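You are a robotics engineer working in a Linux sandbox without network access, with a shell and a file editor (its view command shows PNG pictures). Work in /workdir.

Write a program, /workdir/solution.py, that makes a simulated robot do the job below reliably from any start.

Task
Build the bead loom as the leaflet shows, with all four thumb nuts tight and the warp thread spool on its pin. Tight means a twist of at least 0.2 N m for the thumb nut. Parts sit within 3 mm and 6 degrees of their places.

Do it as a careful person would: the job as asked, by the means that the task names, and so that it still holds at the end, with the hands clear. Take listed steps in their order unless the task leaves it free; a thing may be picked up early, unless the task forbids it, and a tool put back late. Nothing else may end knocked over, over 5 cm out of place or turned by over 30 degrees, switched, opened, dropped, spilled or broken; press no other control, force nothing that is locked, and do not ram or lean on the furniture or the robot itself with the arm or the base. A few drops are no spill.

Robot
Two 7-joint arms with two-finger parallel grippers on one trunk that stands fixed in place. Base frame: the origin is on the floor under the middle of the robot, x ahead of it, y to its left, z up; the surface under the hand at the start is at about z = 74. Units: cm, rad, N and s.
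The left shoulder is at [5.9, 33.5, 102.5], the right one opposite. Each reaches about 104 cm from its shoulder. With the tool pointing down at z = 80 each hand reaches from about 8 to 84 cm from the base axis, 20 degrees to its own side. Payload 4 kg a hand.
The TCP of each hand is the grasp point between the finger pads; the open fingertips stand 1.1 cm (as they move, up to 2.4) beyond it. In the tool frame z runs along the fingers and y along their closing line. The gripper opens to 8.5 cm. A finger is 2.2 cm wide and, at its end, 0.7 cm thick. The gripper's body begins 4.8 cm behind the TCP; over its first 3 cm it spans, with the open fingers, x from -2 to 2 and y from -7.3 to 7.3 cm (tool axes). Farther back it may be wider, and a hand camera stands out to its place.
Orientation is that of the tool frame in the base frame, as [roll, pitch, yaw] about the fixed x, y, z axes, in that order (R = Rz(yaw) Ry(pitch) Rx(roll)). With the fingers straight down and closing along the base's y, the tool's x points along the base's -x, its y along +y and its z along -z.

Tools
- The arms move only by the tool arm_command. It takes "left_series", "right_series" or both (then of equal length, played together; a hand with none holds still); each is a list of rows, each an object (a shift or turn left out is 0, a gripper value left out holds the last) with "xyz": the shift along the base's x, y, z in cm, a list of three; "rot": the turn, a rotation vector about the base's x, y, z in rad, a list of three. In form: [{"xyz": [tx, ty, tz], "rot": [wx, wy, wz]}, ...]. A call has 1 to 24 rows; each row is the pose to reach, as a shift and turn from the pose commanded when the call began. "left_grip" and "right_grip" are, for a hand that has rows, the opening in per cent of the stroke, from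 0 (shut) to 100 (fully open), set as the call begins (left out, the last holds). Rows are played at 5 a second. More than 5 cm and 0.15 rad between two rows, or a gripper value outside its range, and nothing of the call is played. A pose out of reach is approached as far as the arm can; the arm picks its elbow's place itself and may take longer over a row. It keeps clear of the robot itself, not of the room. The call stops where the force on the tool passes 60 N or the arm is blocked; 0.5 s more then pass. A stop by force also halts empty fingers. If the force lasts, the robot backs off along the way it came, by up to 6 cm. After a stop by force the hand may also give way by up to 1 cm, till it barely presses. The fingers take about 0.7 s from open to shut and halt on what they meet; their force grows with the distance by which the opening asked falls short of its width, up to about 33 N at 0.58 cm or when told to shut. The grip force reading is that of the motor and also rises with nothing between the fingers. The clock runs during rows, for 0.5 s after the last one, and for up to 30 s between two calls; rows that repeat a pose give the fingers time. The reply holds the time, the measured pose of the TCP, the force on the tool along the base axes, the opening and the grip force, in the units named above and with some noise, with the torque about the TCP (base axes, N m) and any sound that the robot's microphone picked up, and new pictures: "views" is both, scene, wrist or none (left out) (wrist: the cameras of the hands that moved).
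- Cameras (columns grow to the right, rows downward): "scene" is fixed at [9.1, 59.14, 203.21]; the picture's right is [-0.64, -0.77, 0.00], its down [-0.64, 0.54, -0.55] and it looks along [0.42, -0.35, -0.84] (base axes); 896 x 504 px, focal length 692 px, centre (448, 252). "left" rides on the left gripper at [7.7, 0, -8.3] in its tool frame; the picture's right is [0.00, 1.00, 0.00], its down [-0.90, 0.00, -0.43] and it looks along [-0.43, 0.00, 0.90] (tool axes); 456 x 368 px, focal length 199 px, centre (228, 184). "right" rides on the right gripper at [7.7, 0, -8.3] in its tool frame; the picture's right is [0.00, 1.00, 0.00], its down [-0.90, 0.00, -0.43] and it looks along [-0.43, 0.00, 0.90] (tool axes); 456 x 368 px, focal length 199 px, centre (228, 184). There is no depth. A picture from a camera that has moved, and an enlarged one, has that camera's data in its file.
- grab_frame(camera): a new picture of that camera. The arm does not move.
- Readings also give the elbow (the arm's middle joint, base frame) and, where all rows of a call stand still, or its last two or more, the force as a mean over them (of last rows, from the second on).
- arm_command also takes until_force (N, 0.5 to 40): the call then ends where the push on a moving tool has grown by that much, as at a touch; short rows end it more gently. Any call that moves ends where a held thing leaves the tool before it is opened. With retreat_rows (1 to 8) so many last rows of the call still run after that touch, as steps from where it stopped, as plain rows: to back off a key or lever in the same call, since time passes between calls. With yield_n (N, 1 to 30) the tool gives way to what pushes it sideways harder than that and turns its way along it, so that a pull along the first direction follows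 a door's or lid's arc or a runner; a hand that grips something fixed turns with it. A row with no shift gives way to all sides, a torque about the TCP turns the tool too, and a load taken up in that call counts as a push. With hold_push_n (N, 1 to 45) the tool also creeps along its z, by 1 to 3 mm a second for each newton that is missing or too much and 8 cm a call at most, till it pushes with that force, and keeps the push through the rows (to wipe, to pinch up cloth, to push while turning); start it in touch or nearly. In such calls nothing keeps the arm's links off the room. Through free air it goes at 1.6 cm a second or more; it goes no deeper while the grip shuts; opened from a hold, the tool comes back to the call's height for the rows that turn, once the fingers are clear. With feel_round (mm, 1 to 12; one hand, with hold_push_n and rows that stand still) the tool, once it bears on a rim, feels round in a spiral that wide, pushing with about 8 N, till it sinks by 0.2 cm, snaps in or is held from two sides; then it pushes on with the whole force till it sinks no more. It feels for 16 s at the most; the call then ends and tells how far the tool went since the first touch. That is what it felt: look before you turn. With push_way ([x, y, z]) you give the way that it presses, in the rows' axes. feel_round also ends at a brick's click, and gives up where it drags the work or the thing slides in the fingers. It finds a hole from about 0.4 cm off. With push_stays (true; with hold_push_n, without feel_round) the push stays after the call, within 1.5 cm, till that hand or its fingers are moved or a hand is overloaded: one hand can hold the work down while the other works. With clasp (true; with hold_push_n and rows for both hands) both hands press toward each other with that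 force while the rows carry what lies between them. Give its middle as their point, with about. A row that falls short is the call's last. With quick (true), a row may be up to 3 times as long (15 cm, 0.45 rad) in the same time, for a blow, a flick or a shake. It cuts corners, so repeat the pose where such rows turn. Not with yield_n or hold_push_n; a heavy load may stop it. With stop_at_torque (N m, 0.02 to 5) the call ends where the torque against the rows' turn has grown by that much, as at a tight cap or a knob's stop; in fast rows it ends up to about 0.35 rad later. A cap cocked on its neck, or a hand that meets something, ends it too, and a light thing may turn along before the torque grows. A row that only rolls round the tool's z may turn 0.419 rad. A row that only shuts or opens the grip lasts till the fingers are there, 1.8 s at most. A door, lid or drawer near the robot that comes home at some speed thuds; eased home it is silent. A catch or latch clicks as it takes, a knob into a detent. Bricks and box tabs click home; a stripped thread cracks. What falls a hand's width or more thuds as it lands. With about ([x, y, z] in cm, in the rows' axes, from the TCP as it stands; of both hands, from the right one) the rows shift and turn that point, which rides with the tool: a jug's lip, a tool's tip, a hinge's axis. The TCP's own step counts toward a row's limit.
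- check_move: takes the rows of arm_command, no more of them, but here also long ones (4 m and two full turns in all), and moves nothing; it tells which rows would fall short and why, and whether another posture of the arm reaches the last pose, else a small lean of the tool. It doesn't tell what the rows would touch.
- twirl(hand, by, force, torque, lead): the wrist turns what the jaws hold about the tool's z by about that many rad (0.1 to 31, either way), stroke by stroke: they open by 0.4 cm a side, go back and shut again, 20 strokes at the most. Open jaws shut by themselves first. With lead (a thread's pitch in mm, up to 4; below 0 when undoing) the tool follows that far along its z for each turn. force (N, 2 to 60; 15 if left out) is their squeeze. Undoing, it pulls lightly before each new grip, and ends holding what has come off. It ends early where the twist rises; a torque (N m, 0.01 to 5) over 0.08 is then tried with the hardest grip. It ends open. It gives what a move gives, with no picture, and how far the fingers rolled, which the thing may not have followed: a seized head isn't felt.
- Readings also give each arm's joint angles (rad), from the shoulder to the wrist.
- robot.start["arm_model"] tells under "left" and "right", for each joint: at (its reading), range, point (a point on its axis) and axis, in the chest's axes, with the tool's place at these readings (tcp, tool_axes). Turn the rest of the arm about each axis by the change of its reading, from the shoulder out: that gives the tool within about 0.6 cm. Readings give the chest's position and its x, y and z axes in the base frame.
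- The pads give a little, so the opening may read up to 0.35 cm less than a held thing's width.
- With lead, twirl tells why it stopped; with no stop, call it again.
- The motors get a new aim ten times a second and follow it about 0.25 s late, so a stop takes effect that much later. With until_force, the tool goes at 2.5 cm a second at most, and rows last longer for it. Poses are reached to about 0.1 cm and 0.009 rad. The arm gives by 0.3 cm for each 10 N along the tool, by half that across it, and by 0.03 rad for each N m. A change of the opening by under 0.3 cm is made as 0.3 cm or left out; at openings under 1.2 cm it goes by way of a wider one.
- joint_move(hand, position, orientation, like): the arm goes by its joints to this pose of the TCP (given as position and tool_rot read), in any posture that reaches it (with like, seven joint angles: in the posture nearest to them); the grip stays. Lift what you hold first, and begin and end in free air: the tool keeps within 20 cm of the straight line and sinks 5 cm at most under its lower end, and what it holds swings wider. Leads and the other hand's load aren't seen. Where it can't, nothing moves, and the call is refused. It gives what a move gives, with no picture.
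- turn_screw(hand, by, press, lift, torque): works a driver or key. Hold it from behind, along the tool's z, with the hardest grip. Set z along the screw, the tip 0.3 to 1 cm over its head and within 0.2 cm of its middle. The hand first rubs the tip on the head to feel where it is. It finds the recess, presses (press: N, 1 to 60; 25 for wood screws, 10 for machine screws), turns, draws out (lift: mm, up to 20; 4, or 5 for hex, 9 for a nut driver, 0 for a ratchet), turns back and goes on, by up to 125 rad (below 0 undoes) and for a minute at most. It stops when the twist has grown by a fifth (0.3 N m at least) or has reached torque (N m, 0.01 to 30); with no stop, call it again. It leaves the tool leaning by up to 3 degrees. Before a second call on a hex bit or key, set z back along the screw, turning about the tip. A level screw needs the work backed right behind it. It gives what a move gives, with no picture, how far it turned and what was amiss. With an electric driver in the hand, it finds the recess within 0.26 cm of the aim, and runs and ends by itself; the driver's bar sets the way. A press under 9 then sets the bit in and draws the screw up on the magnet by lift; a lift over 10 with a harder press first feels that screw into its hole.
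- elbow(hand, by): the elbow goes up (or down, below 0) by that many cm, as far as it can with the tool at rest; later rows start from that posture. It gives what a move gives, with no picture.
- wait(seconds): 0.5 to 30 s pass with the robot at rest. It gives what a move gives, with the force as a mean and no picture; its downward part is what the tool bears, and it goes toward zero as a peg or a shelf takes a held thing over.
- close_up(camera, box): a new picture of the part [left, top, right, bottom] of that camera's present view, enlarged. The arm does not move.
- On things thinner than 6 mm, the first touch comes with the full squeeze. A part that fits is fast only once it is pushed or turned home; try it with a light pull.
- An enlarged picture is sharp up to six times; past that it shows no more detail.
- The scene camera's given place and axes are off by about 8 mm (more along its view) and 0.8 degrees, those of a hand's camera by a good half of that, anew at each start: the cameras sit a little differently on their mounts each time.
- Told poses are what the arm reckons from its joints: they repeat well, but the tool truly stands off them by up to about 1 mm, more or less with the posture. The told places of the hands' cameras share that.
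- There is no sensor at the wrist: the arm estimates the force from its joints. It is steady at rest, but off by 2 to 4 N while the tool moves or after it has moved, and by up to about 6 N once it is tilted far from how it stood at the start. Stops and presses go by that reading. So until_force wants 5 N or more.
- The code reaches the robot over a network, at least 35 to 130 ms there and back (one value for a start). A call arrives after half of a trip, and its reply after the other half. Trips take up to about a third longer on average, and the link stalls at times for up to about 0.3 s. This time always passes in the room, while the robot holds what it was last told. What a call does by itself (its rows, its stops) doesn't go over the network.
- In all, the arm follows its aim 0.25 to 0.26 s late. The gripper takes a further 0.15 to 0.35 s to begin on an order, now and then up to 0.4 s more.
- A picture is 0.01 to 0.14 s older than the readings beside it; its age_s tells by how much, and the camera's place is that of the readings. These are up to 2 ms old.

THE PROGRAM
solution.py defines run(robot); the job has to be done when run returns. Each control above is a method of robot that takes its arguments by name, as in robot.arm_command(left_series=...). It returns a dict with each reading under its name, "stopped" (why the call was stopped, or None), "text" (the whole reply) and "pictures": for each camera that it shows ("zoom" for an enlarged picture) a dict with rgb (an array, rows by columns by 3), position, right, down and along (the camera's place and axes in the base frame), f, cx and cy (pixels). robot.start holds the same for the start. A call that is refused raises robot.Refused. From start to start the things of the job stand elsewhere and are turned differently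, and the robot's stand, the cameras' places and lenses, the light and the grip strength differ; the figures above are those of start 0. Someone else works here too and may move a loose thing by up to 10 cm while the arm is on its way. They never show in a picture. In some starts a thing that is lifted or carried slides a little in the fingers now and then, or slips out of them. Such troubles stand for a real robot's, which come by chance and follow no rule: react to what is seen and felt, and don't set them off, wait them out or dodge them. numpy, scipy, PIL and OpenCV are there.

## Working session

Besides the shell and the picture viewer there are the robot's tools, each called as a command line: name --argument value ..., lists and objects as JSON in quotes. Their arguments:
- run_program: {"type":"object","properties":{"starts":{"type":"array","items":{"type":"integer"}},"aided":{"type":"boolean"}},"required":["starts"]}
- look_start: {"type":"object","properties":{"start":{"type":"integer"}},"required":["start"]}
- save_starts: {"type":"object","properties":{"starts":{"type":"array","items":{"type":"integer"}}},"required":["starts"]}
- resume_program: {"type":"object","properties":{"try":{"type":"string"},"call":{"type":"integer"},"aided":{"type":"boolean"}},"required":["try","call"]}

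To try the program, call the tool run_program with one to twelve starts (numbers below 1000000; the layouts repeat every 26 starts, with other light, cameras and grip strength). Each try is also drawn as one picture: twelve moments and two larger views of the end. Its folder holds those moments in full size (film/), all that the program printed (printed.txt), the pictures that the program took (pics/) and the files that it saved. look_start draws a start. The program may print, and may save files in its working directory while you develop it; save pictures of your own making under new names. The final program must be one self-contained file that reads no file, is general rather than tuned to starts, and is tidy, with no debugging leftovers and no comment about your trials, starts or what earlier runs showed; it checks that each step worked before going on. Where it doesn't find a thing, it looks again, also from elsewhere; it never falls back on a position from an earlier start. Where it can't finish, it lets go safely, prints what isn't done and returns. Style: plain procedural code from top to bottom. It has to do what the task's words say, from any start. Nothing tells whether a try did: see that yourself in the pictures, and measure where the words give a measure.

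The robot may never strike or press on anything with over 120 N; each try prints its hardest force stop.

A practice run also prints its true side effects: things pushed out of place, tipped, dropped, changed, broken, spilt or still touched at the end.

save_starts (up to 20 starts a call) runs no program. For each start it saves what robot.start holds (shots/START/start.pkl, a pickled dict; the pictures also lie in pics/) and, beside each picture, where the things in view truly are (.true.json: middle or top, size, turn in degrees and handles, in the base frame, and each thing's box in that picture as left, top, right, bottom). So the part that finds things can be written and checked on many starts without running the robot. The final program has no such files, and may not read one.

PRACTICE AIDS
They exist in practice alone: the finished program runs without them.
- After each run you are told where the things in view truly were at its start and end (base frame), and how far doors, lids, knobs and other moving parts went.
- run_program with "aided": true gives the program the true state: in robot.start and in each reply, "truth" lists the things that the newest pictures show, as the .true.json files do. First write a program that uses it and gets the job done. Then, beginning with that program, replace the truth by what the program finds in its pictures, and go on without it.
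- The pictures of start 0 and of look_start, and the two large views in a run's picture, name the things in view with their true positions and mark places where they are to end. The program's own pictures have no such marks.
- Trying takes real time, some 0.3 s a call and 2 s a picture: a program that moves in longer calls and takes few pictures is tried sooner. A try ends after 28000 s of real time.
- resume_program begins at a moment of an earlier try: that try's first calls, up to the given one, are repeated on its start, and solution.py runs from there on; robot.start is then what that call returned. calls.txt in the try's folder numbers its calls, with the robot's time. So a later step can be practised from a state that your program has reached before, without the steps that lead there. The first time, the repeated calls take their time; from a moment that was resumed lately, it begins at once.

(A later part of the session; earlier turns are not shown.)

run_program --starts '[2]'

```text
start 2: the program ran to its end; ended at 1 s after 11 calls; force stops 0; side effects: none; picture: runs/003_start2/film.png
truly, at the start (base frame, cm): loom base middle [66.7, 5.7, 77.9], turned -90.0 degrees; loom side middle [68.8, 40.8, 76.0], turned 4.0 degrees; loom top rail middle [69.2, 28.6, 74.6], turned 5.0 degrees; warp roller middle [78.3, -9.5, 75.3], turned 162.0 degrees; spring bridge middle [63.4, -22.4, 75.7], turned -45.0 degrees; loom side middle [67.4, 51.9, 76.0], turned -173.0 degrees; loom top rail middle [70.7, 34.3, 74.6], turned 179.0 degrees; warp roller middle [79.8, 12.3, 75.3], turned -152.0 degrees; spring bridge middle [52.2, -29.5, 75.7], turned -155.0 degrees; warp thread spool middle [69.0, -38.6, 76.6], turned 75.0 degrees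; thumb nut middle [48.7, -13.3, 74.8], turned -115.0 degrees; thumb nut middle [51.1, 9.3, 74.8], turned 115.0 degrees; thumb nut middle [49.2, 15.6, 74.8], turned -63.0 degrees; thumb nut middle [50.6, -4.1, 74.8], turned 68.0 degrees
truly, at the end (base frame, cm): loom base middle [66.7, 5.7, 77.9], turned -90.0 degrees; loom side middle [68.8, 40.8, 76.0], turned 4.0 degrees; loom top rail middle [69.2, 28.6, 74.6], turned 5.0 degrees; warp roller middle [78.3, -9.5, 75.3], turned 162.0 degrees; spring bridge middle [63.4, -22.4, 75.7], turned -45.0 degrees; loom side middle [67.4, 51.9, 76.0], turned -173.0 degrees; loom top rail middle [70.7, 34.3, 74.6], turned 179.0 degrees; warp roller middle [79.8, 12.3, 75.3], turned -152.0 degrees; spring bridge middle [52.2, -29.5, 75.7], turned -155.0 degrees; warp thread spool middle [69.0, -38.6, 76.6], turned 75.0 degrees; thumb nut middle [48.7, -13.3, 74.8], turned -115.0 degrees; thumb nut middle [51.1, 9.3, 74.8], turned 115.0 degrees; thumb nut middle [49.2, 15.6, 74.8], turned -63.0 degrees; thumb nut middle [50.6, -4.1, 74.8], turned 68.0 degrees
2.46 times; it has an f, cx and cy of its own
{'position': array([ 27.13,  62.46, 160.83]), 'right': array([-0.7521, -0.6591,  0.    ]), 'down': array([-0.5158,  0.5885, -0.6226]), 'along': array([ 0.4103, -0.4682, -0.7826]), 'f': 1179.5, 'cx': 627.5, 'cy': 521.2, 'age_s': 0.099, 'rgb': (504, 896, 3)}
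3.68 times; it has an f, cx and cy of its own
{'position': array([ 42.08,  21.66, 108.85]), 'right': array([1.e-04, 1.e+00, 1.e-03]), 'down': array([ 9.022e-01, -6.000e-04,  4.313e-01]), 'along': array([ 4.313e-01,  8.000e-04, -9.022e-01]), 'f': 732.4, 'cx': 515.0, 'cy': 309.1, 'age_s': 0.104, 'rgb': (368, 456, 3)}
1.00 times; it has an f, cx and cy of its own
{'position': array([ 42.08,  21.66, 108.85]), 'right': array([1.e-04, 1.e+00, 1.e-03]), 'down': array([ 9.022e-01, -5.000e-04,  4.313e-01]), 'along': array([ 4.313e-01,  8.000e-04, -9.022e-01]), 'f': 199.0, 'cx': 228.0, 'cy': 184.0, 'age_s': 0.094, 'rgb': (368, 456, 3)}
2.28 times; it has an f, cx and cy of its own
{'position': array([ 42.08,  21.66, 108.85]), 'right': array([1.e-04, 1.e+00, 1.e-03]), 'down': array([ 9.022e-01, -5.000e-04,  4.313e-01]), 'along': array([ 4.313e-01,  8.000e-04, -9.022e-01]), 'f': 453.8, 'cx': 291.8, 'cy': 261.5, 'age_s': 0.094, 'rgb': (368, 456, 3)}
7.36 times; it has an f, cx and cy of its own
{'position': array([ 42.08,  21.66, 108.85]), 'right': array([1.e-04, 1.e+00, 9.e-04]), 'down': array([ 9.022e-01, -6.000e-04,  4.313e-01]), 'along': array([ 4.313e-01,  8.000e-04, -9.022e-01]), 'f': 1464.9, 'cx': 986.1, 'cy': 618.2, 'age_s': 0.104, 'rgb': (368, 456, 3)}
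1.00 times; it has an f, cx and cy of its own
{'position': array([ 27.13,  62.46, 160.83]), 'right': array([-0.7521, -0.6591,  0.    ]), 'down': array([-0.5158,  0.5885, -0.6226]), 'along': array([ 0.4103, -0.4682, -0.7826]), 'f': 479.8, 'cx': 448.0, 'cy': 252.0, 'age_s': 0.089, 'rgb': (504, 896, 3)}
taken dict_keys(['stopped', 'text', 'taken', 'pictures'])
['Refused', 'start']
```

```bash
cd /workdir; ls runs/003_start2 runs/003_start2/*/; cat runs/003_start2/calls.txt
```

```text
runs/003_start2:
calls.txt
film
film.png
pics
printed.txt
solution.py

runs/003_start2/film/:
00_0s.png
01_0s.png
02_0s.png
03_0s.png
04_0s.png
05_0s.png
06_1s.png
07_1s.png
08_1s.png
09_1s.png
10_1s.png
11_1s.png

runs/003_start2/pics/:
000_left.json
000_left.png
000_right.json
000_right.png
000_scene.json
000_scene.png
001_zoom.json
001_zoom.png
002_zoom.json
002_zoom.png
003_zoom.json
003_zoom.png
004_zoom.json
004_zoom.png
005_zoom.json
005_zoom.png
006_zoom.json
006_zoom.png
007_zoom.json
007_zoom.png
008_zoom.json
008_zoom.png
009_zoom.json
009_zoom.png
010_zoom.json
010_zoom.png
011_left.json
011_left.png
1 0.1 s close_up
2 0.2 s close_up
3 0.3 s close_up
4 0.4 s close_up
5 0.5 s close_up
6 0.6 s close_up
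7 0.7 s close_up
8 0.8 s close_up
9 0.9 s close_up
10 1.0 s close_up
11 1.1 s grab_frame
```

View /workdir/runs/003_start2/pics/001_zoom.png

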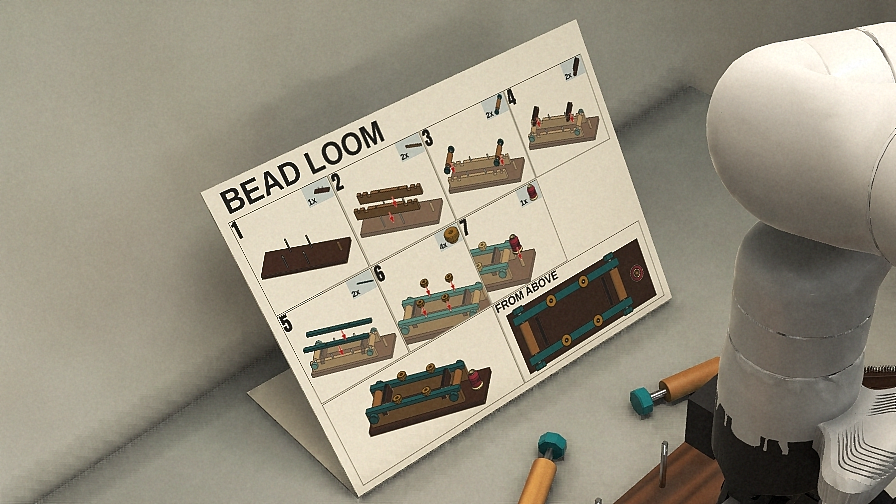

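View /workdir/runs/003_start2/film.png

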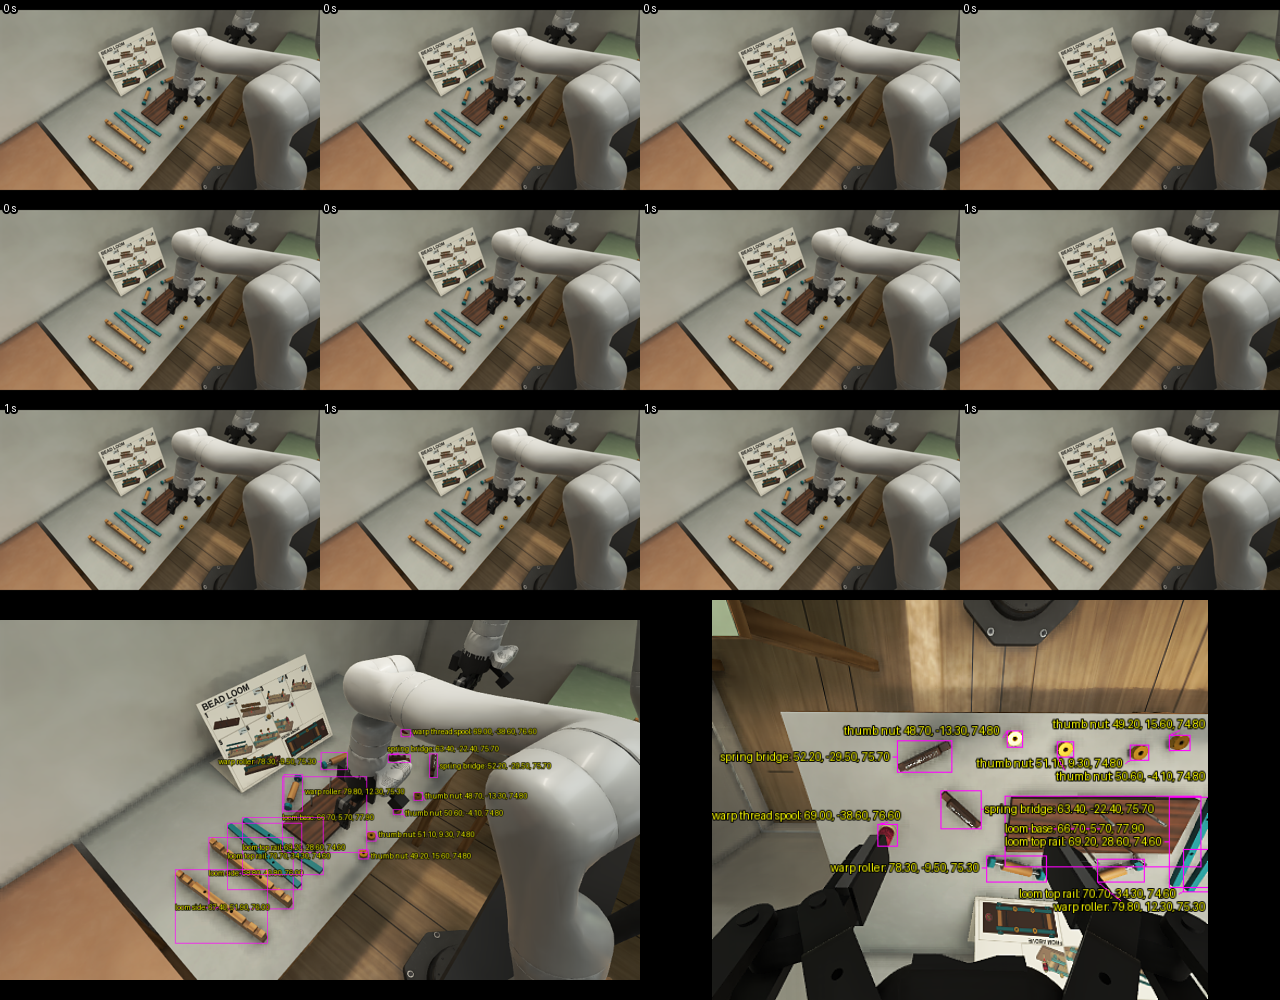

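```bash
cd /workdir; python3 -c "
from PIL import Image
W=Image.new('RGB',(700*2,504*2))
for i in range(4):
    W.paste(Image.open(f'runs/003_start2/pics/00{i+2}_zoom.png').crop((98,0,798,504)),((i%2)*700,(i//2)*504))
W.save('/tmp/a.png')"
```

```text
(no output)
```

View /tmp/a.png

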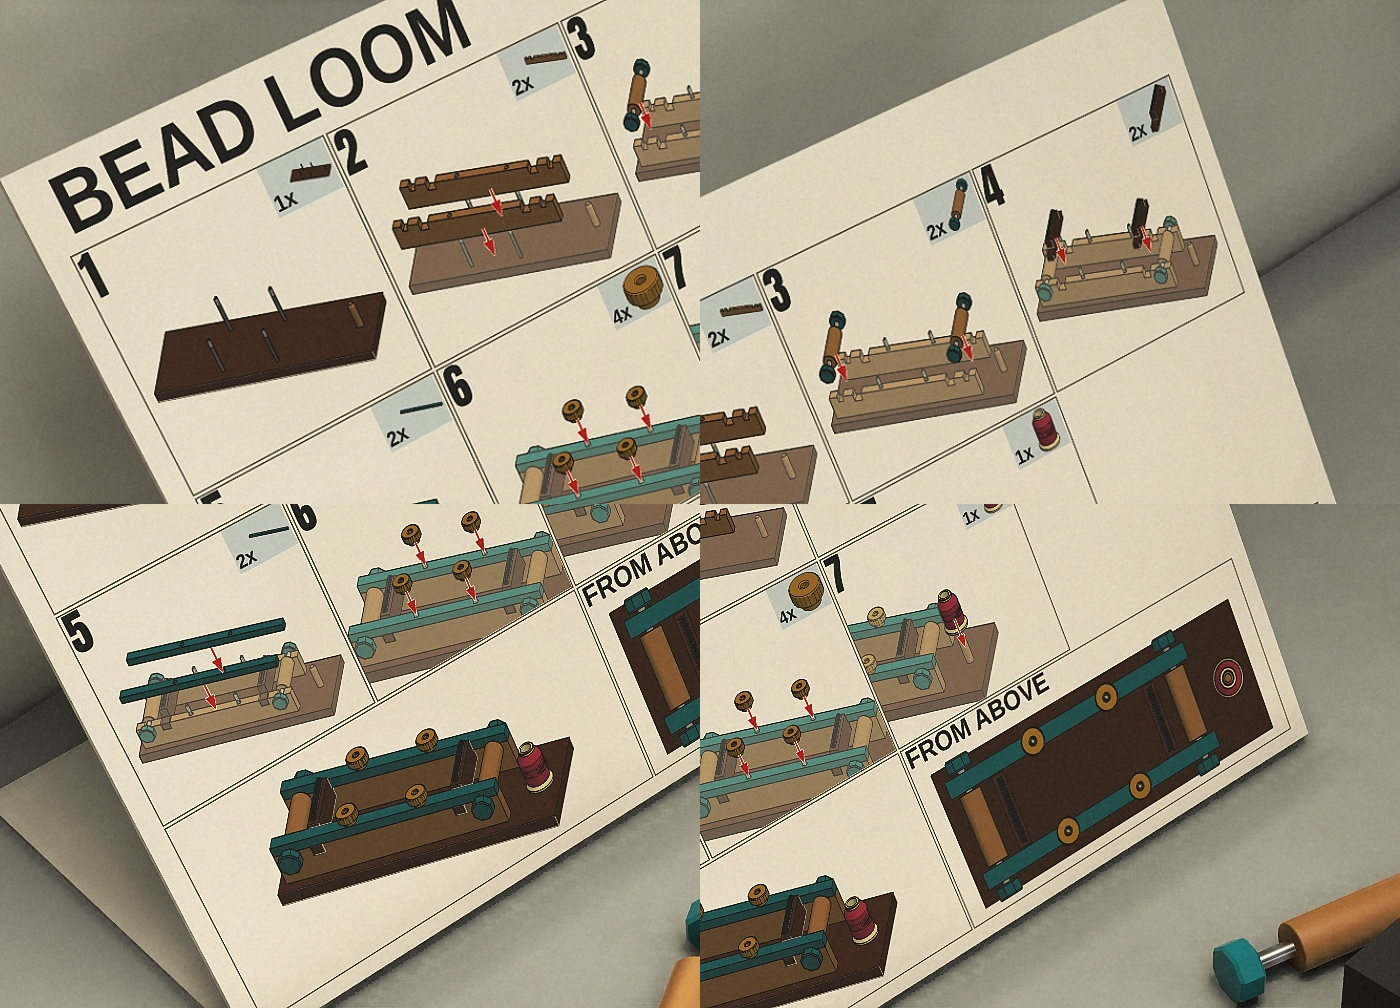

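```bash
cd /workdir; python3 -c "
from PIL import Image
W=Image.new('RGB',(380*5,190*6))
for s in range(26):
    W.paste(Image.open(f'shots/{s}/pics/000_right.png').crop((38,90,418,280)),((s%5)*380,(s//5)*190))
for k,s in enumerate([4,9,22,25]):
    s2=26+k
    W.paste(Image.open(f'shots/{s}/pics/000_left.png').crop((38,90,418,280)),((s2%5)*380,(s2//5)*190))
W.save('/tmp/a.png')"
```

```text
(no output)
```

View /tmp/a.png

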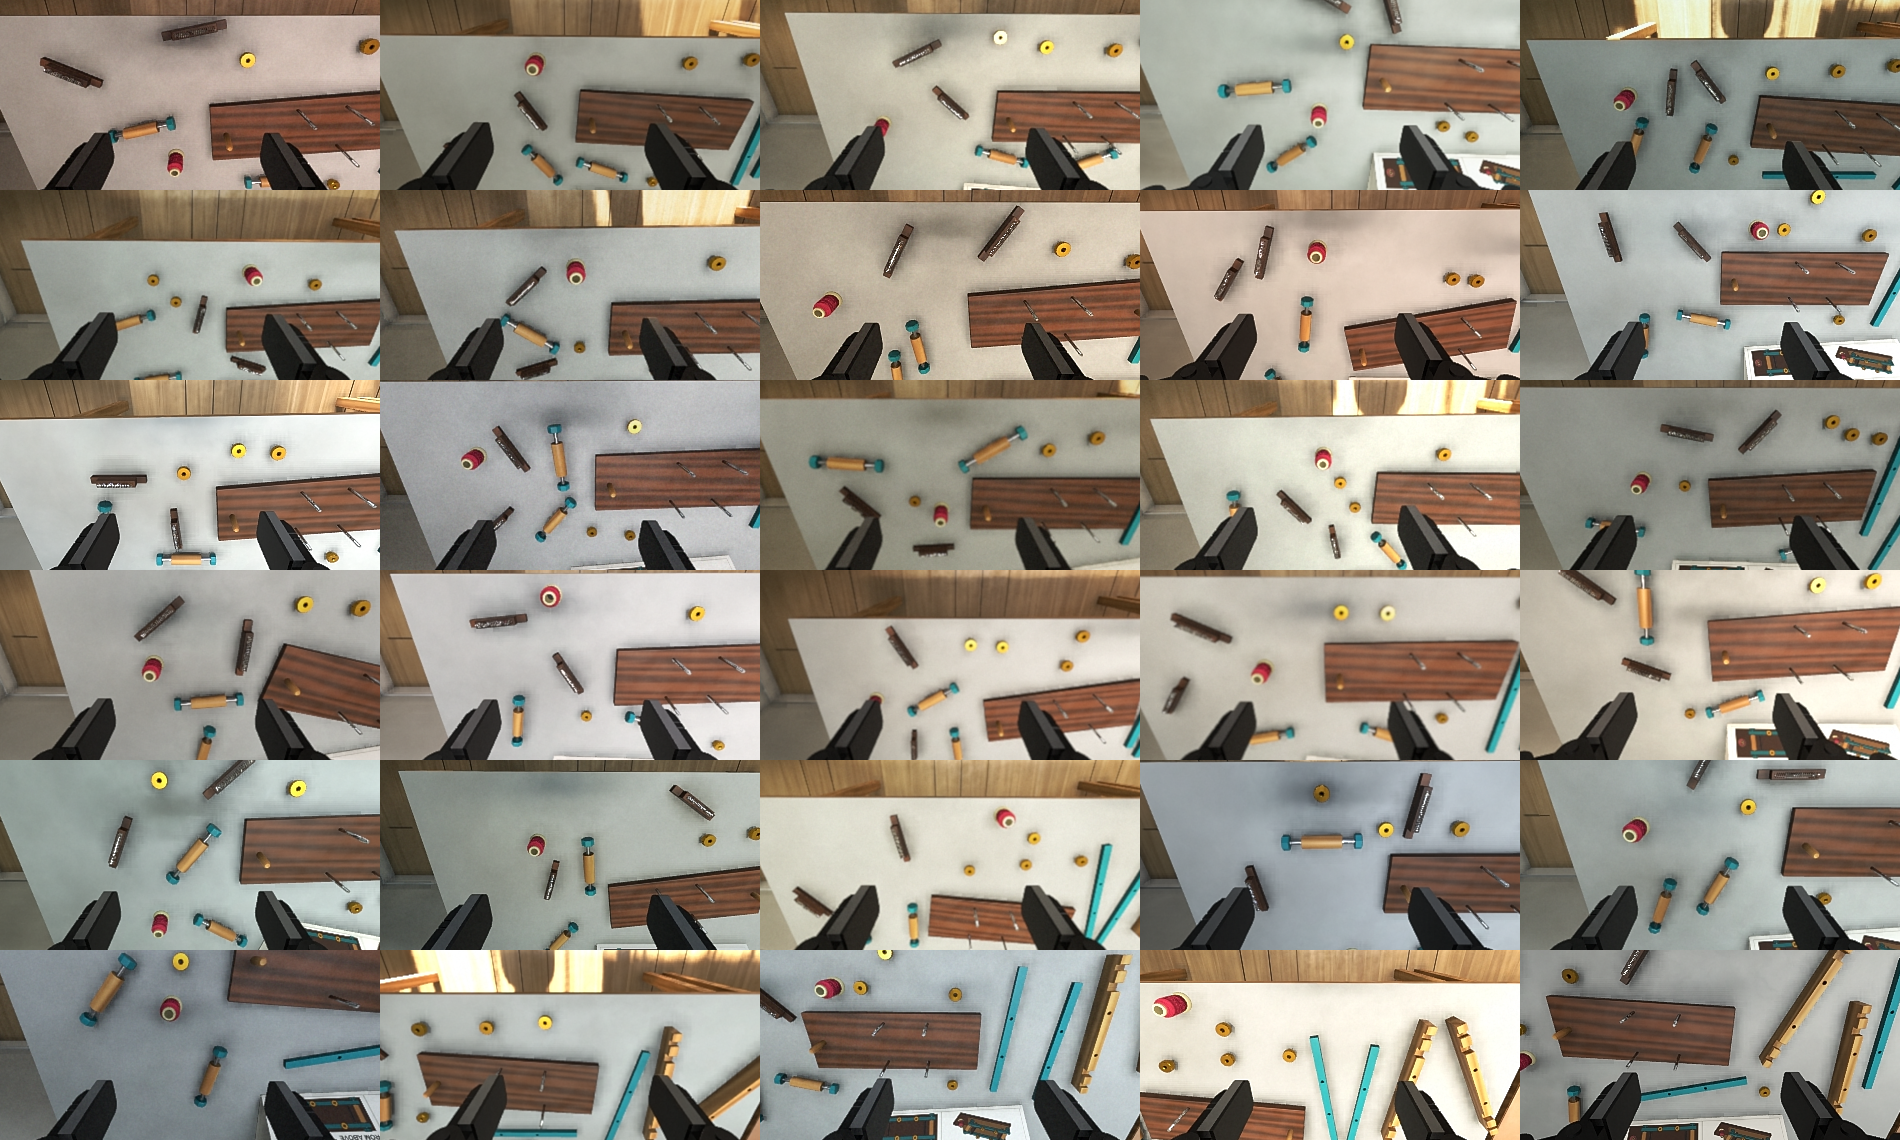

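```bash
cd /workdir; mkdir -p dev; cat > dev/lib0.py <<'E'
import numpy as np, pickle, time
from scipy.spatial.transform import Rotation as Rot
ST={}
def upd(r):
    for k,v in r.items():
        if k.startswith(('left_','right_')): ST[k]=v
    return r
def pose(h):
    return np.array(ST[h+'_position'],float), Rot.from_euler('xyz',ST[h+'_tool_rot']).as_matrix()
def down(psi,lean=(0,0,0)):
    c,s=np.cos(psi),np.sin(psi)
    return Rot.from_rotvec(lean).as_matrix()@np.array([[c,s,0],[s,-c,0],[0,0,-1.]])
def move(robot,h,p,R=None,grip=None,step=4.0,**kw):
    p0,R0=pose(h)
    if R is None: R=R0
    d=np.array(p,float)-p0; w=Rot.from_matrix(R@R0.T).as_rotvec()
    n=max(1,int(np.ceil(max(np.linalg.norm(d)/step,np.linalg.norm(w)/0.14))))
    if n>23:
        move(robot,h,p0+d/2,Rot.from_rotvec(w/2).as_matrix()@R0,grip,step,**kw)
        return move(robot,h,p,R,grip,step,**kw)
    rows=[{'xyz':list(d*k/n),'rot':list(w*k/n)} for k in range(1,n+1)]
    a={h+'_series':rows}
    if grip is not None: a[h+'_grip']=grip
    r=upd(robot.arm_command(**a,**kw))
    p1,R1=pose(h)
    print('move',h,np.round(p,2),'err',np.round(p1-p,2),np.round(Rot.from_matrix(R1@R.T).as_rotvec(),3),'t',r['time'],'F',r[h+'_ft_force'],'w',r[h+'_width'],'q',r[h+'_joint angles'],r['stopped'])
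    return r
def truth(r):
    T={}
    for t in r['truth']: T.setdefault(t['name'],[]).append(t)
    return T
def project(pic,P):
    d=np.asarray(P,float)-pic['position']
    z=d@pic['along']
    return np.stack([pic['cx']+pic['f']*(d@pic['right'])/z,pic['cy']+pic['f']*(d@pic['down'])/z],-1)
def campose(h):
    p,R=pose(h)
    return dict(position=p+R@[7.7,0,-8.3],right=R@[0,1,0],down=R@[-.902,0,-.4317],along=R@[-.4317,0,.902],f=199,cx=228,cy=184)
def zoom(robot,h,P,k):
    u,v=project(campose(h),P); a,b=228/k,184/k
    u=np.clip(u,a,456-a); v=np.clip(v,b,368-b)
    return robot.close_up(camera=h,box=[u-a,v-b,u+a,v+b])['pictures']['zoom']
E
cat > dev/e1.py <<'E'
def run(robot):
    upd(robot.start); t0=time.time()
    print(robot.start['truth'])
    pi=np.pi
    # start 9
    move(robot,'right',[45,-35,100])
    # side at 50.7,45.1
    move(robot,'left',[50.7,45.1,88],down(pi)); robot.grab_frame(camera='left')
    zoom(robot,'left',[44,45.1,78],3); zoom(robot,'left',[39,45.1,78],4)
    move(robot,'left',[50.7,45.1,88],down(1.5*pi)); 
    move(robot,'left',[42,47,84],down(1.5*pi)); robot.grab_frame(camera='left')
    move(robot,'left',[42,54,90],down(1.5*pi,(0.7,0,0)));
    move(robot,'left',[42,39,84],down(1.5*pi,(0.7,0,0))); robot.grab_frame(camera='left')
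    zoom(robot,'left',[40,45,76.5],3)
    move(robot,'left',[52.8,27.2,92],down(1.5*pi))
    move(robot,'left',[52.8,27.2,84],down(1.5*pi)); robot.grab_frame(camera='left')
    zoom(robot,'left',[48.3,27.7,75.2],5)
    move(robot,'left',[53.8,12,92],down(1.5*pi)); robot.grab_frame(camera='left')
    move(robot,'left',[53.8,7,88],down(1.5*pi)); robot.grab_frame(camera='left')
    zoom(robot,'left',[49.3,10.5,80],4)
    zoom(robot,'left',[49.3,1,80],4)
    move(robot,'left',[43.5,18,82],down(1.5*pi));
    zoom(robot,'left',[43.5,16.1,75],5)
    move(robot,'left',[43.5,12,82],down(1.5*pi,(0.7,0,0)));
    zoom(robot,'left',[43.5,16.1,75],5)
    robot.close_up(camera='scene',box=[0,0,896,504])
    move(robot,'left',[45,35,100],down(1.5*pi))
    move(robot,'right',[45.2,-21.4,84],down(np.radians(131)));robot.grab_frame(camera='right')
    zoom(robot,'right',[45.2,-21.4,76],2)
    move(robot,'right',[65.1,-19.3,84],down(np.radians(167)))
    zoom(robot,'right',[65.1,-19.3,75.3],1.6)
    move(robot,'right',[42.2,-9,86],down(np.radians(131)))
    zoom(robot,'right',[42.2,-7.7,77],3)
    move(robot,'right',[53.8,-12,90],down(np.radians(180)))
    zoom(robot,'right',[53.8,-12,77],3)
    move(robot,'right',[53.8,-12,90],grip=0)
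    robot.wait(seconds=1)
    robot.grab_frame(camera='right')
    print('real',time.time()-t0)
E
cat dev/lib0.py dev/e1.py > solution.py
```

```text
(no output)
```

run_program --starts '[9]' --aided true

```text
start 9: the program ran to its end; ended at 36 s after 40 calls; force stops 0; side effects: none; picture: runs/004_start9/film.png
truly, at the start (base frame, cm): loom base middle [53.8, 3.1, 77.9], turned -90.0 degrees; loom side middle [50.7, 45.1, 76.0], turned 2.0 degrees; loom top rail middle [52.8, 27.2, 74.6], turned -6.0 degrees; warp roller middle [70.8, -35.6, 75.3], turned 80.0 degrees; spring bridge middle [44.2, -39.1, 75.7], turned -84.0 degrees; loom side middle [47.1, 56.7, 76.0], turned -166.0 degrees; loom top rail middle [55.6, 38.2, 74.6], turned -5.0 degrees; warp roller middle [65.1, -19.3, 75.3], turned 167.0 degrees; spring bridge middle [45.2, -21.4, 75.7], turned 131.0 degrees; warp thread spool middle [42.2, -7.7, 76.6], turned 102.0 degrees; thumb nut middle [43.5, 16.1, 74.8], turned 170.0 degrees; thumb nut middle [36.0, 3.4, 74.8], turned -55.0 degrees; thumb nut middle [65.3, 15.7, 74.8], turned -26.0 degrees; thumb nut middle [42.3, -2.2, 74.8], turned 104.0 degrees
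truly, at the end (base frame, cm): loom base middle [53.8, 3.1, 77.9], turned -90.0 degrees; loom side middle [50.7, 45.1, 76.0], turned 2.0 degrees; loom top rail middle [52.8, 27.2, 74.6], turned -6.0 degrees; warp roller middle [70.8, -35.6, 75.3], turned 80.0 degrees; spring bridge middle [44.2, -39.1, 75.7], turned -84.0 degrees; loom side middle [47.1, 56.7, 76.0], turned -166.0 degrees; loom top rail middle [55.6, 38.2, 74.6], turned -5.0 degrees; warp roller middle [65.1, -19.3, 75.3], turned 167.0 degrees; spring bridge middle [45.2, -21.4, 75.7], turned 131.0 degrees; warp thread spool middle [42.2, -7.7, 76.6], turned 102.0 degrees; thumb nut middle [43.5, 16.1, 74.8], turned 170.0 degrees; thumb nut middle [36.0, 3.4, 74.8], turned -55.0 degrees; thumb nut middle [65.3, 15.7, 74.8], turned -26.0 degrees; thumb nut middle [42.3, -2.2, 74.8], turned 104.0 degrees; loom leaflet middle [83.0, 13.6, 87.3], turned -86.0 degrees
81] None
move left [42 47 84] err [-0.11  0.03  0.03] [ 0.009 -0.002 -0.002] t 8.3 F [0.3, -1.8, -0.2] w 8.53 q [-0.667, 0.517, -0.408, 2.0, 0.328, 0.684, 1.623] None
move left [42 54 90] err [ 0.   -0.02  0.01] [-0.007 -0.     0.003] t 9.9 F [-0.4, -2.2, -1.0] w 8.53 q [-0.04, 0.464, -0.003, 2.096, 1.007, 0.857, 0.813] None
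move left [42 39 84] err [ 0.06 -0.04 -0.05] [ 0.009 -0.003 -0.001] t 11.5 F [-0.5, -0.5, 0.1] w 8.53 q [0.3, 0.656, -0.099, 2.054, 0.895, 0.984, 0.457] None
move left [52.8 27.2 92. ] err [-0.02 -0.04  0.03] [-0.002  0.002 -0.005] t 13.3 F [-0.8, -0.8, 0.3] w 8.53 q [-0.173, 0.552, -0.452, 1.6, 0.265, 1.052, 1.222] None
move left [52.8 27.2 84. ] err [ 0.05  0.05 -0.07] [-0.005  0.006  0.003] t 14.5 F [-1.3, -0.7, -0.1] w 8.53 q [-0.143, 0.668, -0.403, 1.698, 0.323, 0.845, 1.169] None
move left [53.8 12.  92. ] err [-0.02  0.13  0.09] [ 0.002 -0.007  0.005] t 16.9 F [-1.0, -0.9, 0.8] w 8.53 q [0.168, 0.648, -0.422, 1.421, 0.283, 1.129, 0.932] None
move left [53.8  7.  88. ] err [ 0.01 -0.01 -0.08] [ 0.002  0.002 -0.001] t 18.1 F [-0.4, 0.1, 1.7] w 8.53 q [0.274, 0.747, -0.403, 1.377, 0.307, 1.082, 0.846] None
move left [43.5 18.  82. ] err [-0.01 -0.13 -0.02] [ 0.002 -0.001 -0.001] t 20.6 F [-0.7, -0.6, 1.4] w 8.53 q [0.106, 0.592, -0.389, 1.953, 0.351, 0.665, 0.859] None
move left [43.5 12.  82. ] err [ 0.03 -0.03  0.05] [-0.004  0.001 -0.004] t 22.4 F [-1.4, -1.6, 0.2] w 8.53 q [0.752, 0.923, -0.131, 1.443, 0.545, 1.393, 0.443] None
move left [ 45  35 100] err [-0.02  0.03 -0.02] [-0.002 -0.002 -0.003] t 24.7 F [0.4, -1.7, 0.1] w 8.53 q [-0.25, 0.255, -0.244, 1.728, 0.065, 1.164, 1.562] None
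move right [ 45.2 -21.4  84. ] err [-0.04  0.   -0.04] [-0.005  0.002 -0.002] t 26.8 F [0.3, -0.5, -0.5] w 8.53 q [0.009, 0.559, -0.394, 1.918, 0.314, 0.73, 1.698] None
move right [ 65.1 -19.3  84. ] err [ 0.09  0.   -0.03] [0.004 0.008 0.006] t 28.7 F [-1.2, 0.5, -0.5] w 8.53 q [-0.017, 0.963, -0.543, 1.122, 0.469, 1.178, 2.412] None
move right [42.2 -9.  86. ] err [-0.07 -0.06  0.  ] [-0.006 -0.01  -0.005] t 30.7 F [0.6, 0.7, -2.0] w 8.53 q [0.316, 0.559, -0.398, 1.82, 0.3, 0.817, 1.415] None
move right [ 53.8 -12.   90. ] err [0.04 0.03 0.03] [0.004 0.002 0.002] t 32.7 F [-0.1, -0.4, -0.4] w 8.53 q [0.051, 0.73, -0.641, 1.433, 0.452, 1.129, 2.379] None
move right [ 53.8 -12.   90. ] err [-0.03 -0.03  0.02] [-0.002 -0.002  0.   ] t 34.5 F [-0.1, -0.4, -0.3] w 0.0 q [0.049, 0.726, -0.641, 1.44, 0.452, 1.126, 2.379] None
real 24.377752542495728
```

```bash
cd /workdir; cat > dev/mont.py <<'E'
import sys
from PIL import Image, ImageDraw
def mont(files,out='/tmp/a.png',cols=4,size=(456,368)):
    rows=(len(files)+cols-1)//cols
    W=Image.new('RGB',(size[0]*cols,size[1]*rows))
    for i,f in enumerate(files):
        im=Image.open(f).convert('RGB'); im.thumbnail(size); ImageDraw.Draw(im).text((2,2),f.split('/')[-1][:-4],fill=(255,0,255))
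        W.paste(im,((i%cols)*size[0],(i//cols)*size[1]))
    W.save(out)
if __name__=='__main__':
    cols=int(sys.argv[1]); w=int(sys.argv[2])
    mont(sys.argv[3:],cols=cols,size=(w,w*368//456))
E
ls runs/004_start9/pics/*.png | wc -l; head -c 600 runs/004_start9/printed.txt; python3 dev/mont.py 4 456 $(ls runs/004_start9/pics/*.png | grep -v 000_ | head -20)
```

```text
24
[{'name': 'loom base', 'centre': [53.8, 3.1, 77.9], 'size': [36.5, 13.2, 7.8], 'yaw': -90.0, 'tilt': 0, 'foot_top_z': [74.0, 81.8]}, {'name': 'loom side', 'centre': [50.7, 45.1, 76.0], 'size': [29.0, 1.6, 4.0], 'yaw': 2.0, 'tilt': 0, 'foot_top_z': [74.0, 78.0]}, {'name': 'loom top rail', 'centre': [52.8, 27.2, 74.6], 'size': [29.0, 1.6, 1.2], 'yaw': -6.0, 'tilt': 0, 'foot_top_z': [74.0, 75.2]}, {'name': 'warp roller', 'centre': [70.8, -35.6, 75.3], 'size': [2.6, 13.8, 2.6], 'yaw': 80.0, 'tilt': 0, 'foot_top_z': [74.0, 76.6]}, {'name': 'spring bridge', 'centre': [44.2, -39.1, 75.7], 'size': [1.
```

View /tmp/a.png

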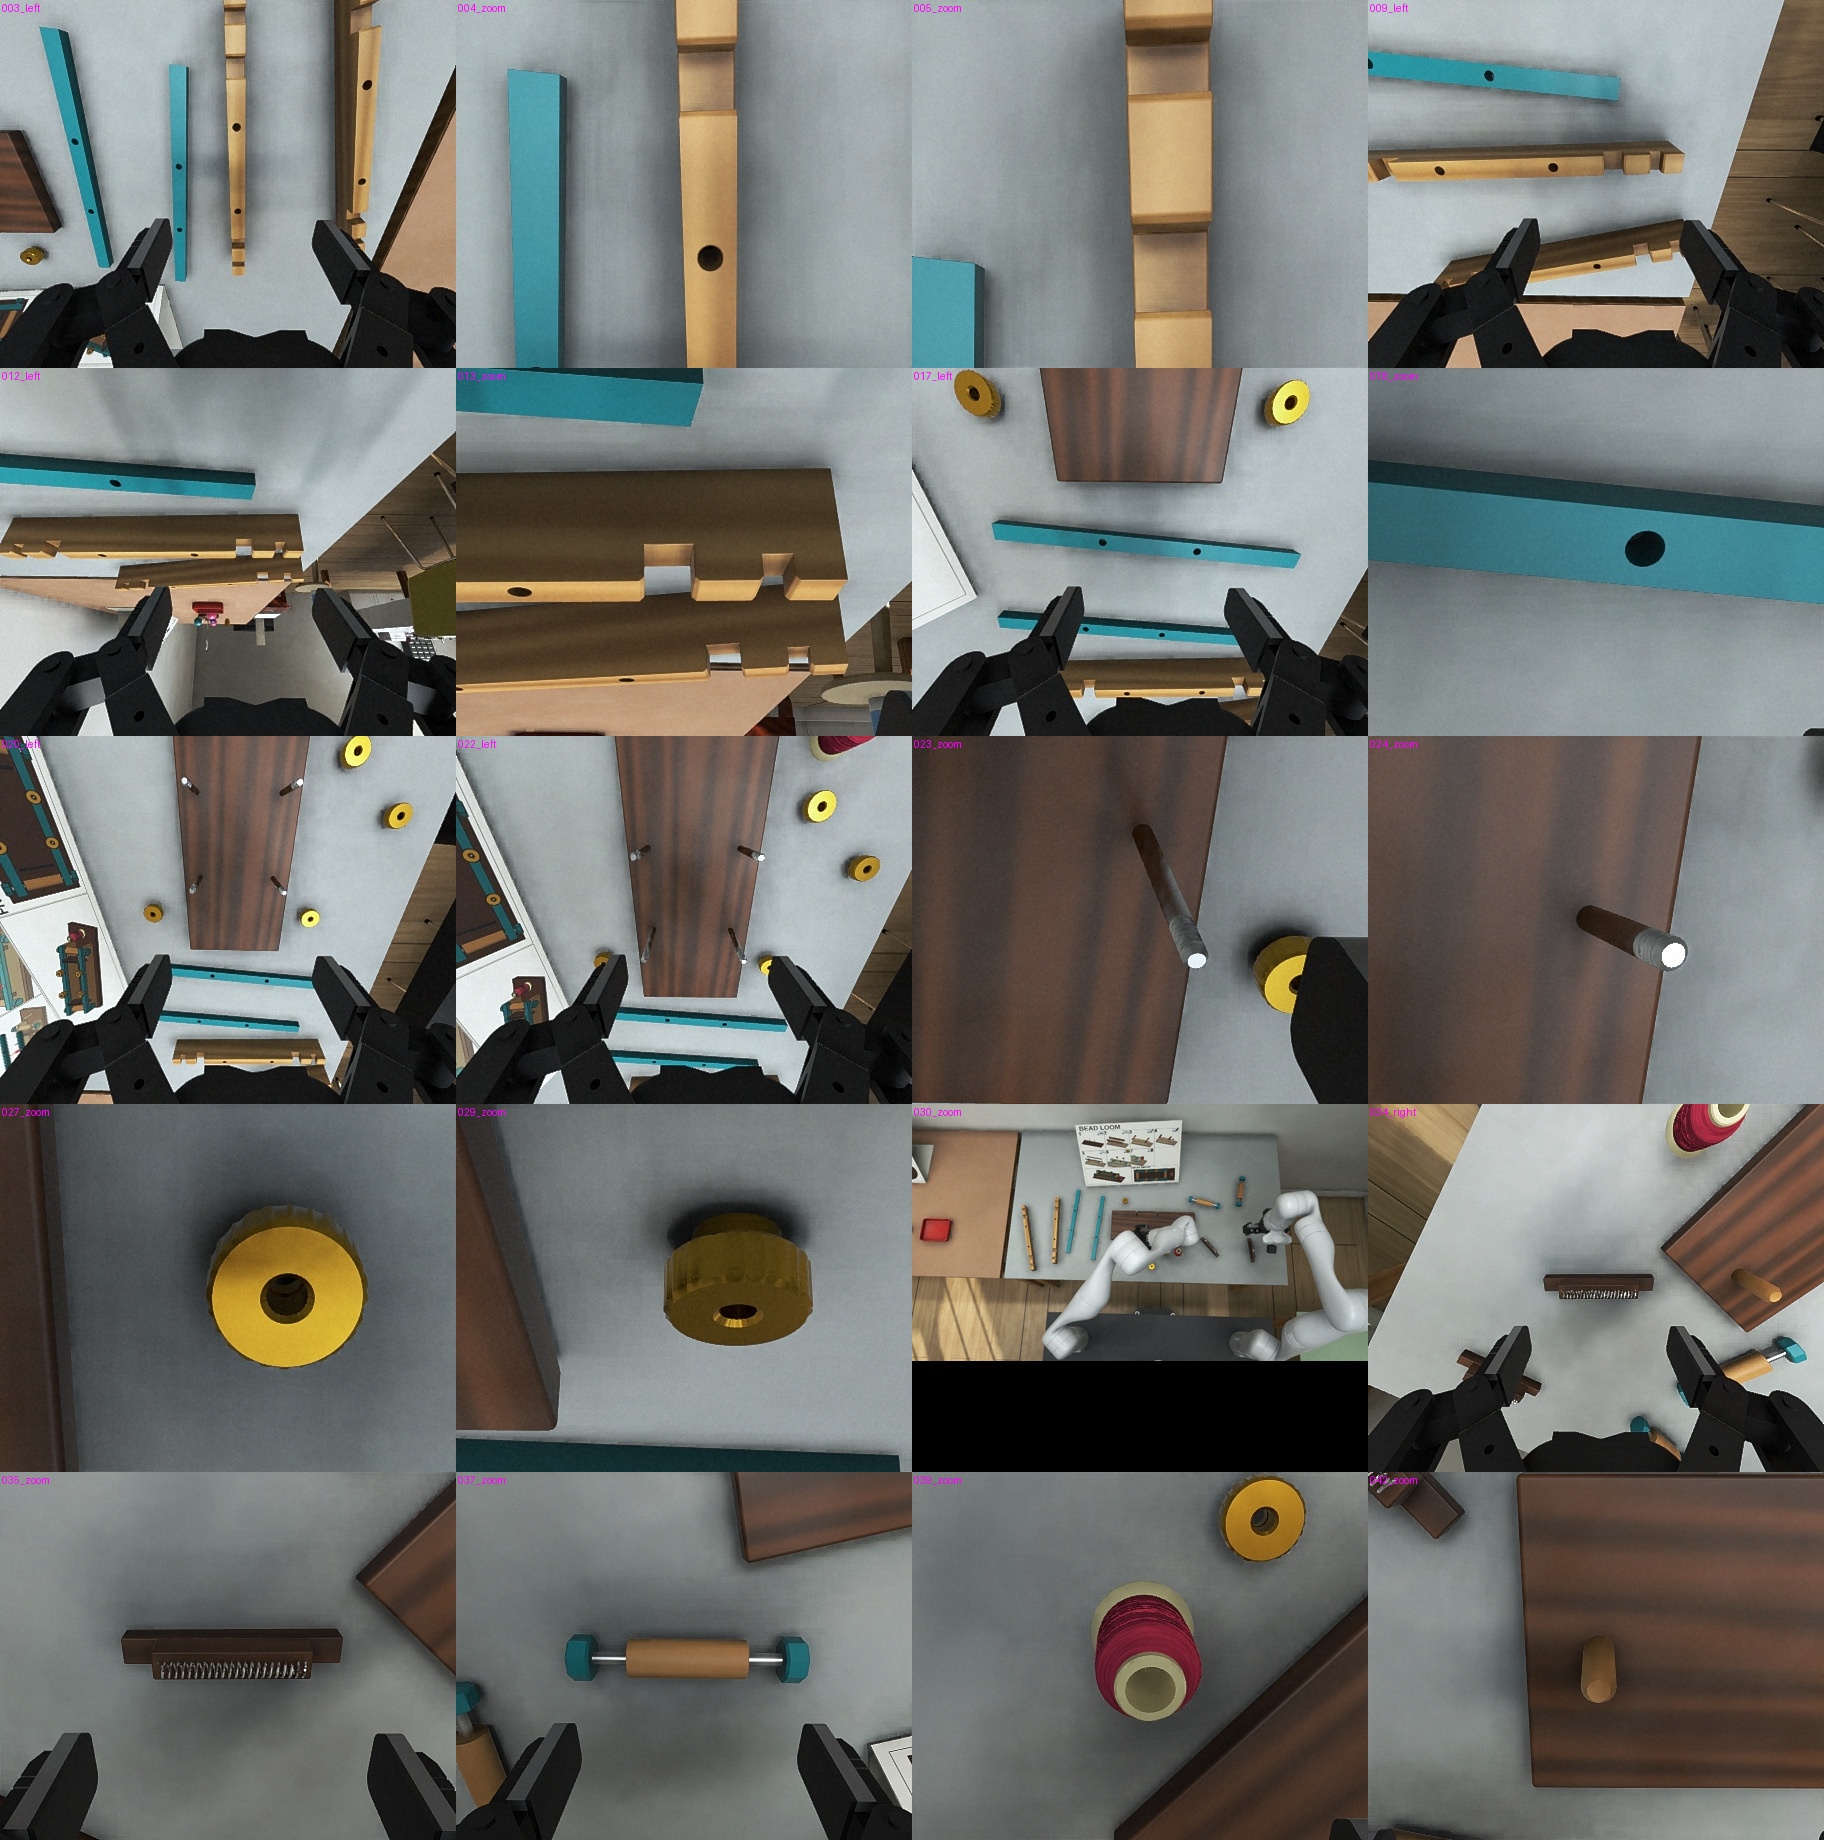

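```bash
cd /workdir; cat > dev/util.py <<'E'
import json, numpy as np, cv2
from PIL import Image
from scipy.spatial.transform import Rotation as Rot
def load(f):
    p=json.load(open(f+'.json')); 
    for k in ('position','right','down','along'): p[k]=np.array(p[k],float)
    p['rgb']=np.array(Image.open(f+'.png').convert('RGB')); return p
def corr(p,x):
    M=np.stack([p['right'],p['down'],p['along']],1)
    q=dict(p); q['position']=p['position']+M@x[:3]; M=M@Rot.from_rotvec(x[3:6]).as_matrix()
    q['right'],q['down'],q['along']=M.T; return q
def project(pic,P):
    d=np.asarray(P,float)-pic['position']; z=d@pic['along']
    return np.stack([pic['cx']+pic['f']*(d@pic['right'])/z,pic['cy']+pic['f']*(d@pic['down'])/z],-1)
def ray(pic,uv):
    uv=np.asarray(uv,float)
    return pic['along']+((uv[...,0:1]-pic['cx'])*pic['right']+(uv[...,1:2]-pic['cy'])*pic['down'])/pic['f']
def onz(pic,uv,z):
    d=ray(pic,uv); return pic['position']+d*((z-pic['position'][2])/d[...,2:3])
def ortho(pic,o,ex,ey,a,b,s):
    xs=np.arange(a[0],a[1],s); ys=np.arange(b[0],b[1],s)
    P=np.array(o)+xs[None,:,None]*np.array(ex)+ys[:,None,None]*np.array(ey)
    uv=project(pic,P).astype(np.float32)-0.5
    return cv2.remap(pic['rgb'],uv[...,0],uv[...,1],cv2.INTER_CUBIC)
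E
cat > /tmp/cal.py <<'E'
import sys; sys.path.insert(0,'dev')
from util import *
from scipy.optimize import least_squares
D='runs/004_start9/pics/'
parts=[([50.7,45.1,78.0],2),([47.1,56.7,78],-166),([52.8,27.2,75.2],-6),([55.6,38.2,75.2],-5)]
F=[]
for c,y in parts:
    for s in (-1,1): F.append(np.array(c)+s*4.5*np.array([np.cos(np.radians(y)),np.sin(np.radians(y)),0]))
F=np.array(F); obs=[]
for n in ['003_left','004_zoom','009_left','012_left','013_zoom','017_left','018_zoom','020_left']:
    p=load(D+n); g=p['rgb'].astype(float).max(2)
    for i,P in enumerate(F):
        uv=project(p,P); r=int(p['f']*1.2/np.linalg.norm(P-p['position']))+2
        u,v=uv.astype(int)
        if not(r<u<456-r and r<v<368-r) or (P-p['position'])@p['along']<1: continue
        w=g[v-r:v+r+1,u-r:u+r+1]; m=(w<0.5*np.percentile(w,70)).astype(np.uint8)
        k,L,st,ce=cv2.connectedComponentsWithStats(m)
        for j in range(1,k):
            x,y,W,H,A=st[j]
            if x>0 and y>0 and x+W<2*r+1 and y+H<2*r+1 and A>12:
                obs.append((p,i,ce[j]+[u-r+.5,v-r+.5])); 
                ys,xs=np.nonzero(L==j); Q=onz(p,np.stack([xs+u-r+.5,ys+v-r+.5],1),P[2]); print(n,i,np.round(obs[-1][2]-uv,1),'dia',np.round(4*np.sqrt(np.linalg.eigvalsh(np.cov(Q[:,:2].T))),3))
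def res(x):
    Q=F.copy(); Q[:,:2]+=x[6:].reshape(-1,2)
    return np.concatenate([(project(corr(p,x),Q[i])-uv)*199/p['f'] for p,i,uv in obs]+[x[6:]*0.1])
s=least_squares(res,np.zeros(6+16),loss='soft_l1',f_scale=.3); print(s.x[:6]); print(np.round(res(s.x)[:-16].reshape(-1,2),2).tolist())
Q=F.copy(); Q[:,:2]+=s.x[6:].reshape(-1,2)
for k in range(4): print(Q[2*k:2*k+2].mean(0),np.linalg.norm(Q[2*k]-Q[2*k+1]),np.degrees(np.arctan2(*(Q[2*k+1]-Q[2*k])[1::-1])))
np.save('/tmp/cal9.npy',s.x[:6])
E
python3 /tmp/cal.py
```

```text
003_left 1 [ 9.  -1.8] dia [0.677 0.691]
003_left 6 [ 8.7 -2.1] dia [0.655 0.703]
003_left 7 [ 7.  -2.5] dia [0.643 0.671]
009_left 0 [ -3.6 -13.2] dia [0.145 0.878]
009_left 3 [ 8.7 -1.6] dia [0.697 0.757]
017_left 0 [ 6.7 -0.9] dia [0.588 0.738]
017_left 4 [ 9.6 -0.5] dia [0.68  0.743]
017_left 5 [10.4 -0.3] dia [0.637 0.737]
017_left 6 [ 7.8 -0.9] dia [0.675 0.733]
[ 0.65079541  0.28184454  0.52416742 -0.00366837 -0.07329121 -0.00220934]
[[-0.0, -0.0], [-0.0, -0.0], [0.0, -0.0], [0.0, 0.0], [-0.0, -0.0], [-0.0, 0.0], [-0.0, -0.0], [-0.0, -0.0], [-0.0, 0.0]]
[51.03712952 44.79474466 78.        ] 8.605212916832308 6.930780236852882
[47.0428477  56.70729916 78.        ] 9.107473624201313 -166.26307773571799
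[52.64652312 27.54381061 75.2       ] 8.723733770468243 -5.939869249462365
[55.72510512 38.02364979 75.2       ] 8.975380820006313 -7.2541930687308795
```

```bash
cd /workdir; sed -i 's/uv=project(p,P); r=/uv=project(corr(p,np.array([-.5,0,0,0,-.018,0])),P); r=/' /tmp/cal.py; python3 /tmp/cal.py
```

```text
003_left 0 [ 1.8 -1.6] dia [0.708 0.715]
003_left 1 [ 0.8 -1.8] dia [0.677 0.691]
003_left 2 [-1.7 -0.4] dia [0.692 0.773]
003_left 3 [0.8 0.4] dia [0.731 0.761]
003_left 4 [-0.6 -3.1] dia [0.626 0.692]
003_left 5 [-0.5 -2.4] dia [0.653 0.705]
003_left 6 [ 0.5 -2.4] dia [0.617 0.682]
003_left 7 [-0.6 -2.3] dia [0.643 0.671]
004_zoom 0 [ 5.2 -4. ] dia [0.751 0.756]
009_left 0 [ 2.3 -1.4] dia [0.718 0.734]
009_left 1 [ 2.1 -2.1] dia [0.657 0.721]
009_left 3 [ 0.2 -1.6] dia [0.697 0.757]
009_left 6 [ 3.1 -2.2] dia [0.66  0.707]
012_left 1 [ 1.  -1.6] dia [0.531 0.737]
012_left 6 [ 3.2 -1.8] dia [0.681 0.711]
013_zoom 0 [ 5.8 -2.9] dia [0.452 0.641]
013_zoom 3 [-2.3 -1.7] dia [0.58  0.753]
017_left 0 [-1.5 -1.7] dia [0.588 0.738]
017_left 4 [ 0.5 -0.5] dia [0.68  0.743]
017_left 5 [ 1.3 -0.4] dia [0.637 0.737]
017_left 6 [-0.1 -1.1] dia [0.675 0.733]
017_left 7 [ 0.3 -1.6] dia [0.636 0.671]
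018_zoom 4 [ 2.6 -2.5] dia [0.746 0.749]
[-0.79946235  0.01268296 -0.05683032 -0.00467192 -0.00547969 -0.00930091]
[[-0.06, 0.06], [-0.23, -0.03], [0.0, 0.0], [0.02, 0.13], [-0.03, 0.07], [0.02, 0.08], [0.05, 0.14], [-0.07, 0.09], [-0.03, -0.25], [0.07, 0.24], [-0.27, 0.21], [-0.01, 0.03], [0.01, 0.04], [0.37, -0.33], [0.13, -0.26], [-0.56, -0.28], [0.39, -0.53], [0.06, -0.0], [0.02, 0.01], [0.05, -0.02], [-0.09, 0.0], [0.05, 0.08], [0.03, 0.03]]
[50.62209531 45.14766702 78.        ] 8.96711218698101 2.2329915586406806
[47.04267146 56.64789131 78.        ] 8.955717933303434 -166.45405226903912
[52.76993441 27.25439937 75.2       ] 8.977061434720673 -5.4003620089871
[55.49957405 38.22356486 75.2       ] 8.975346117098535 -5.226018580573981
```

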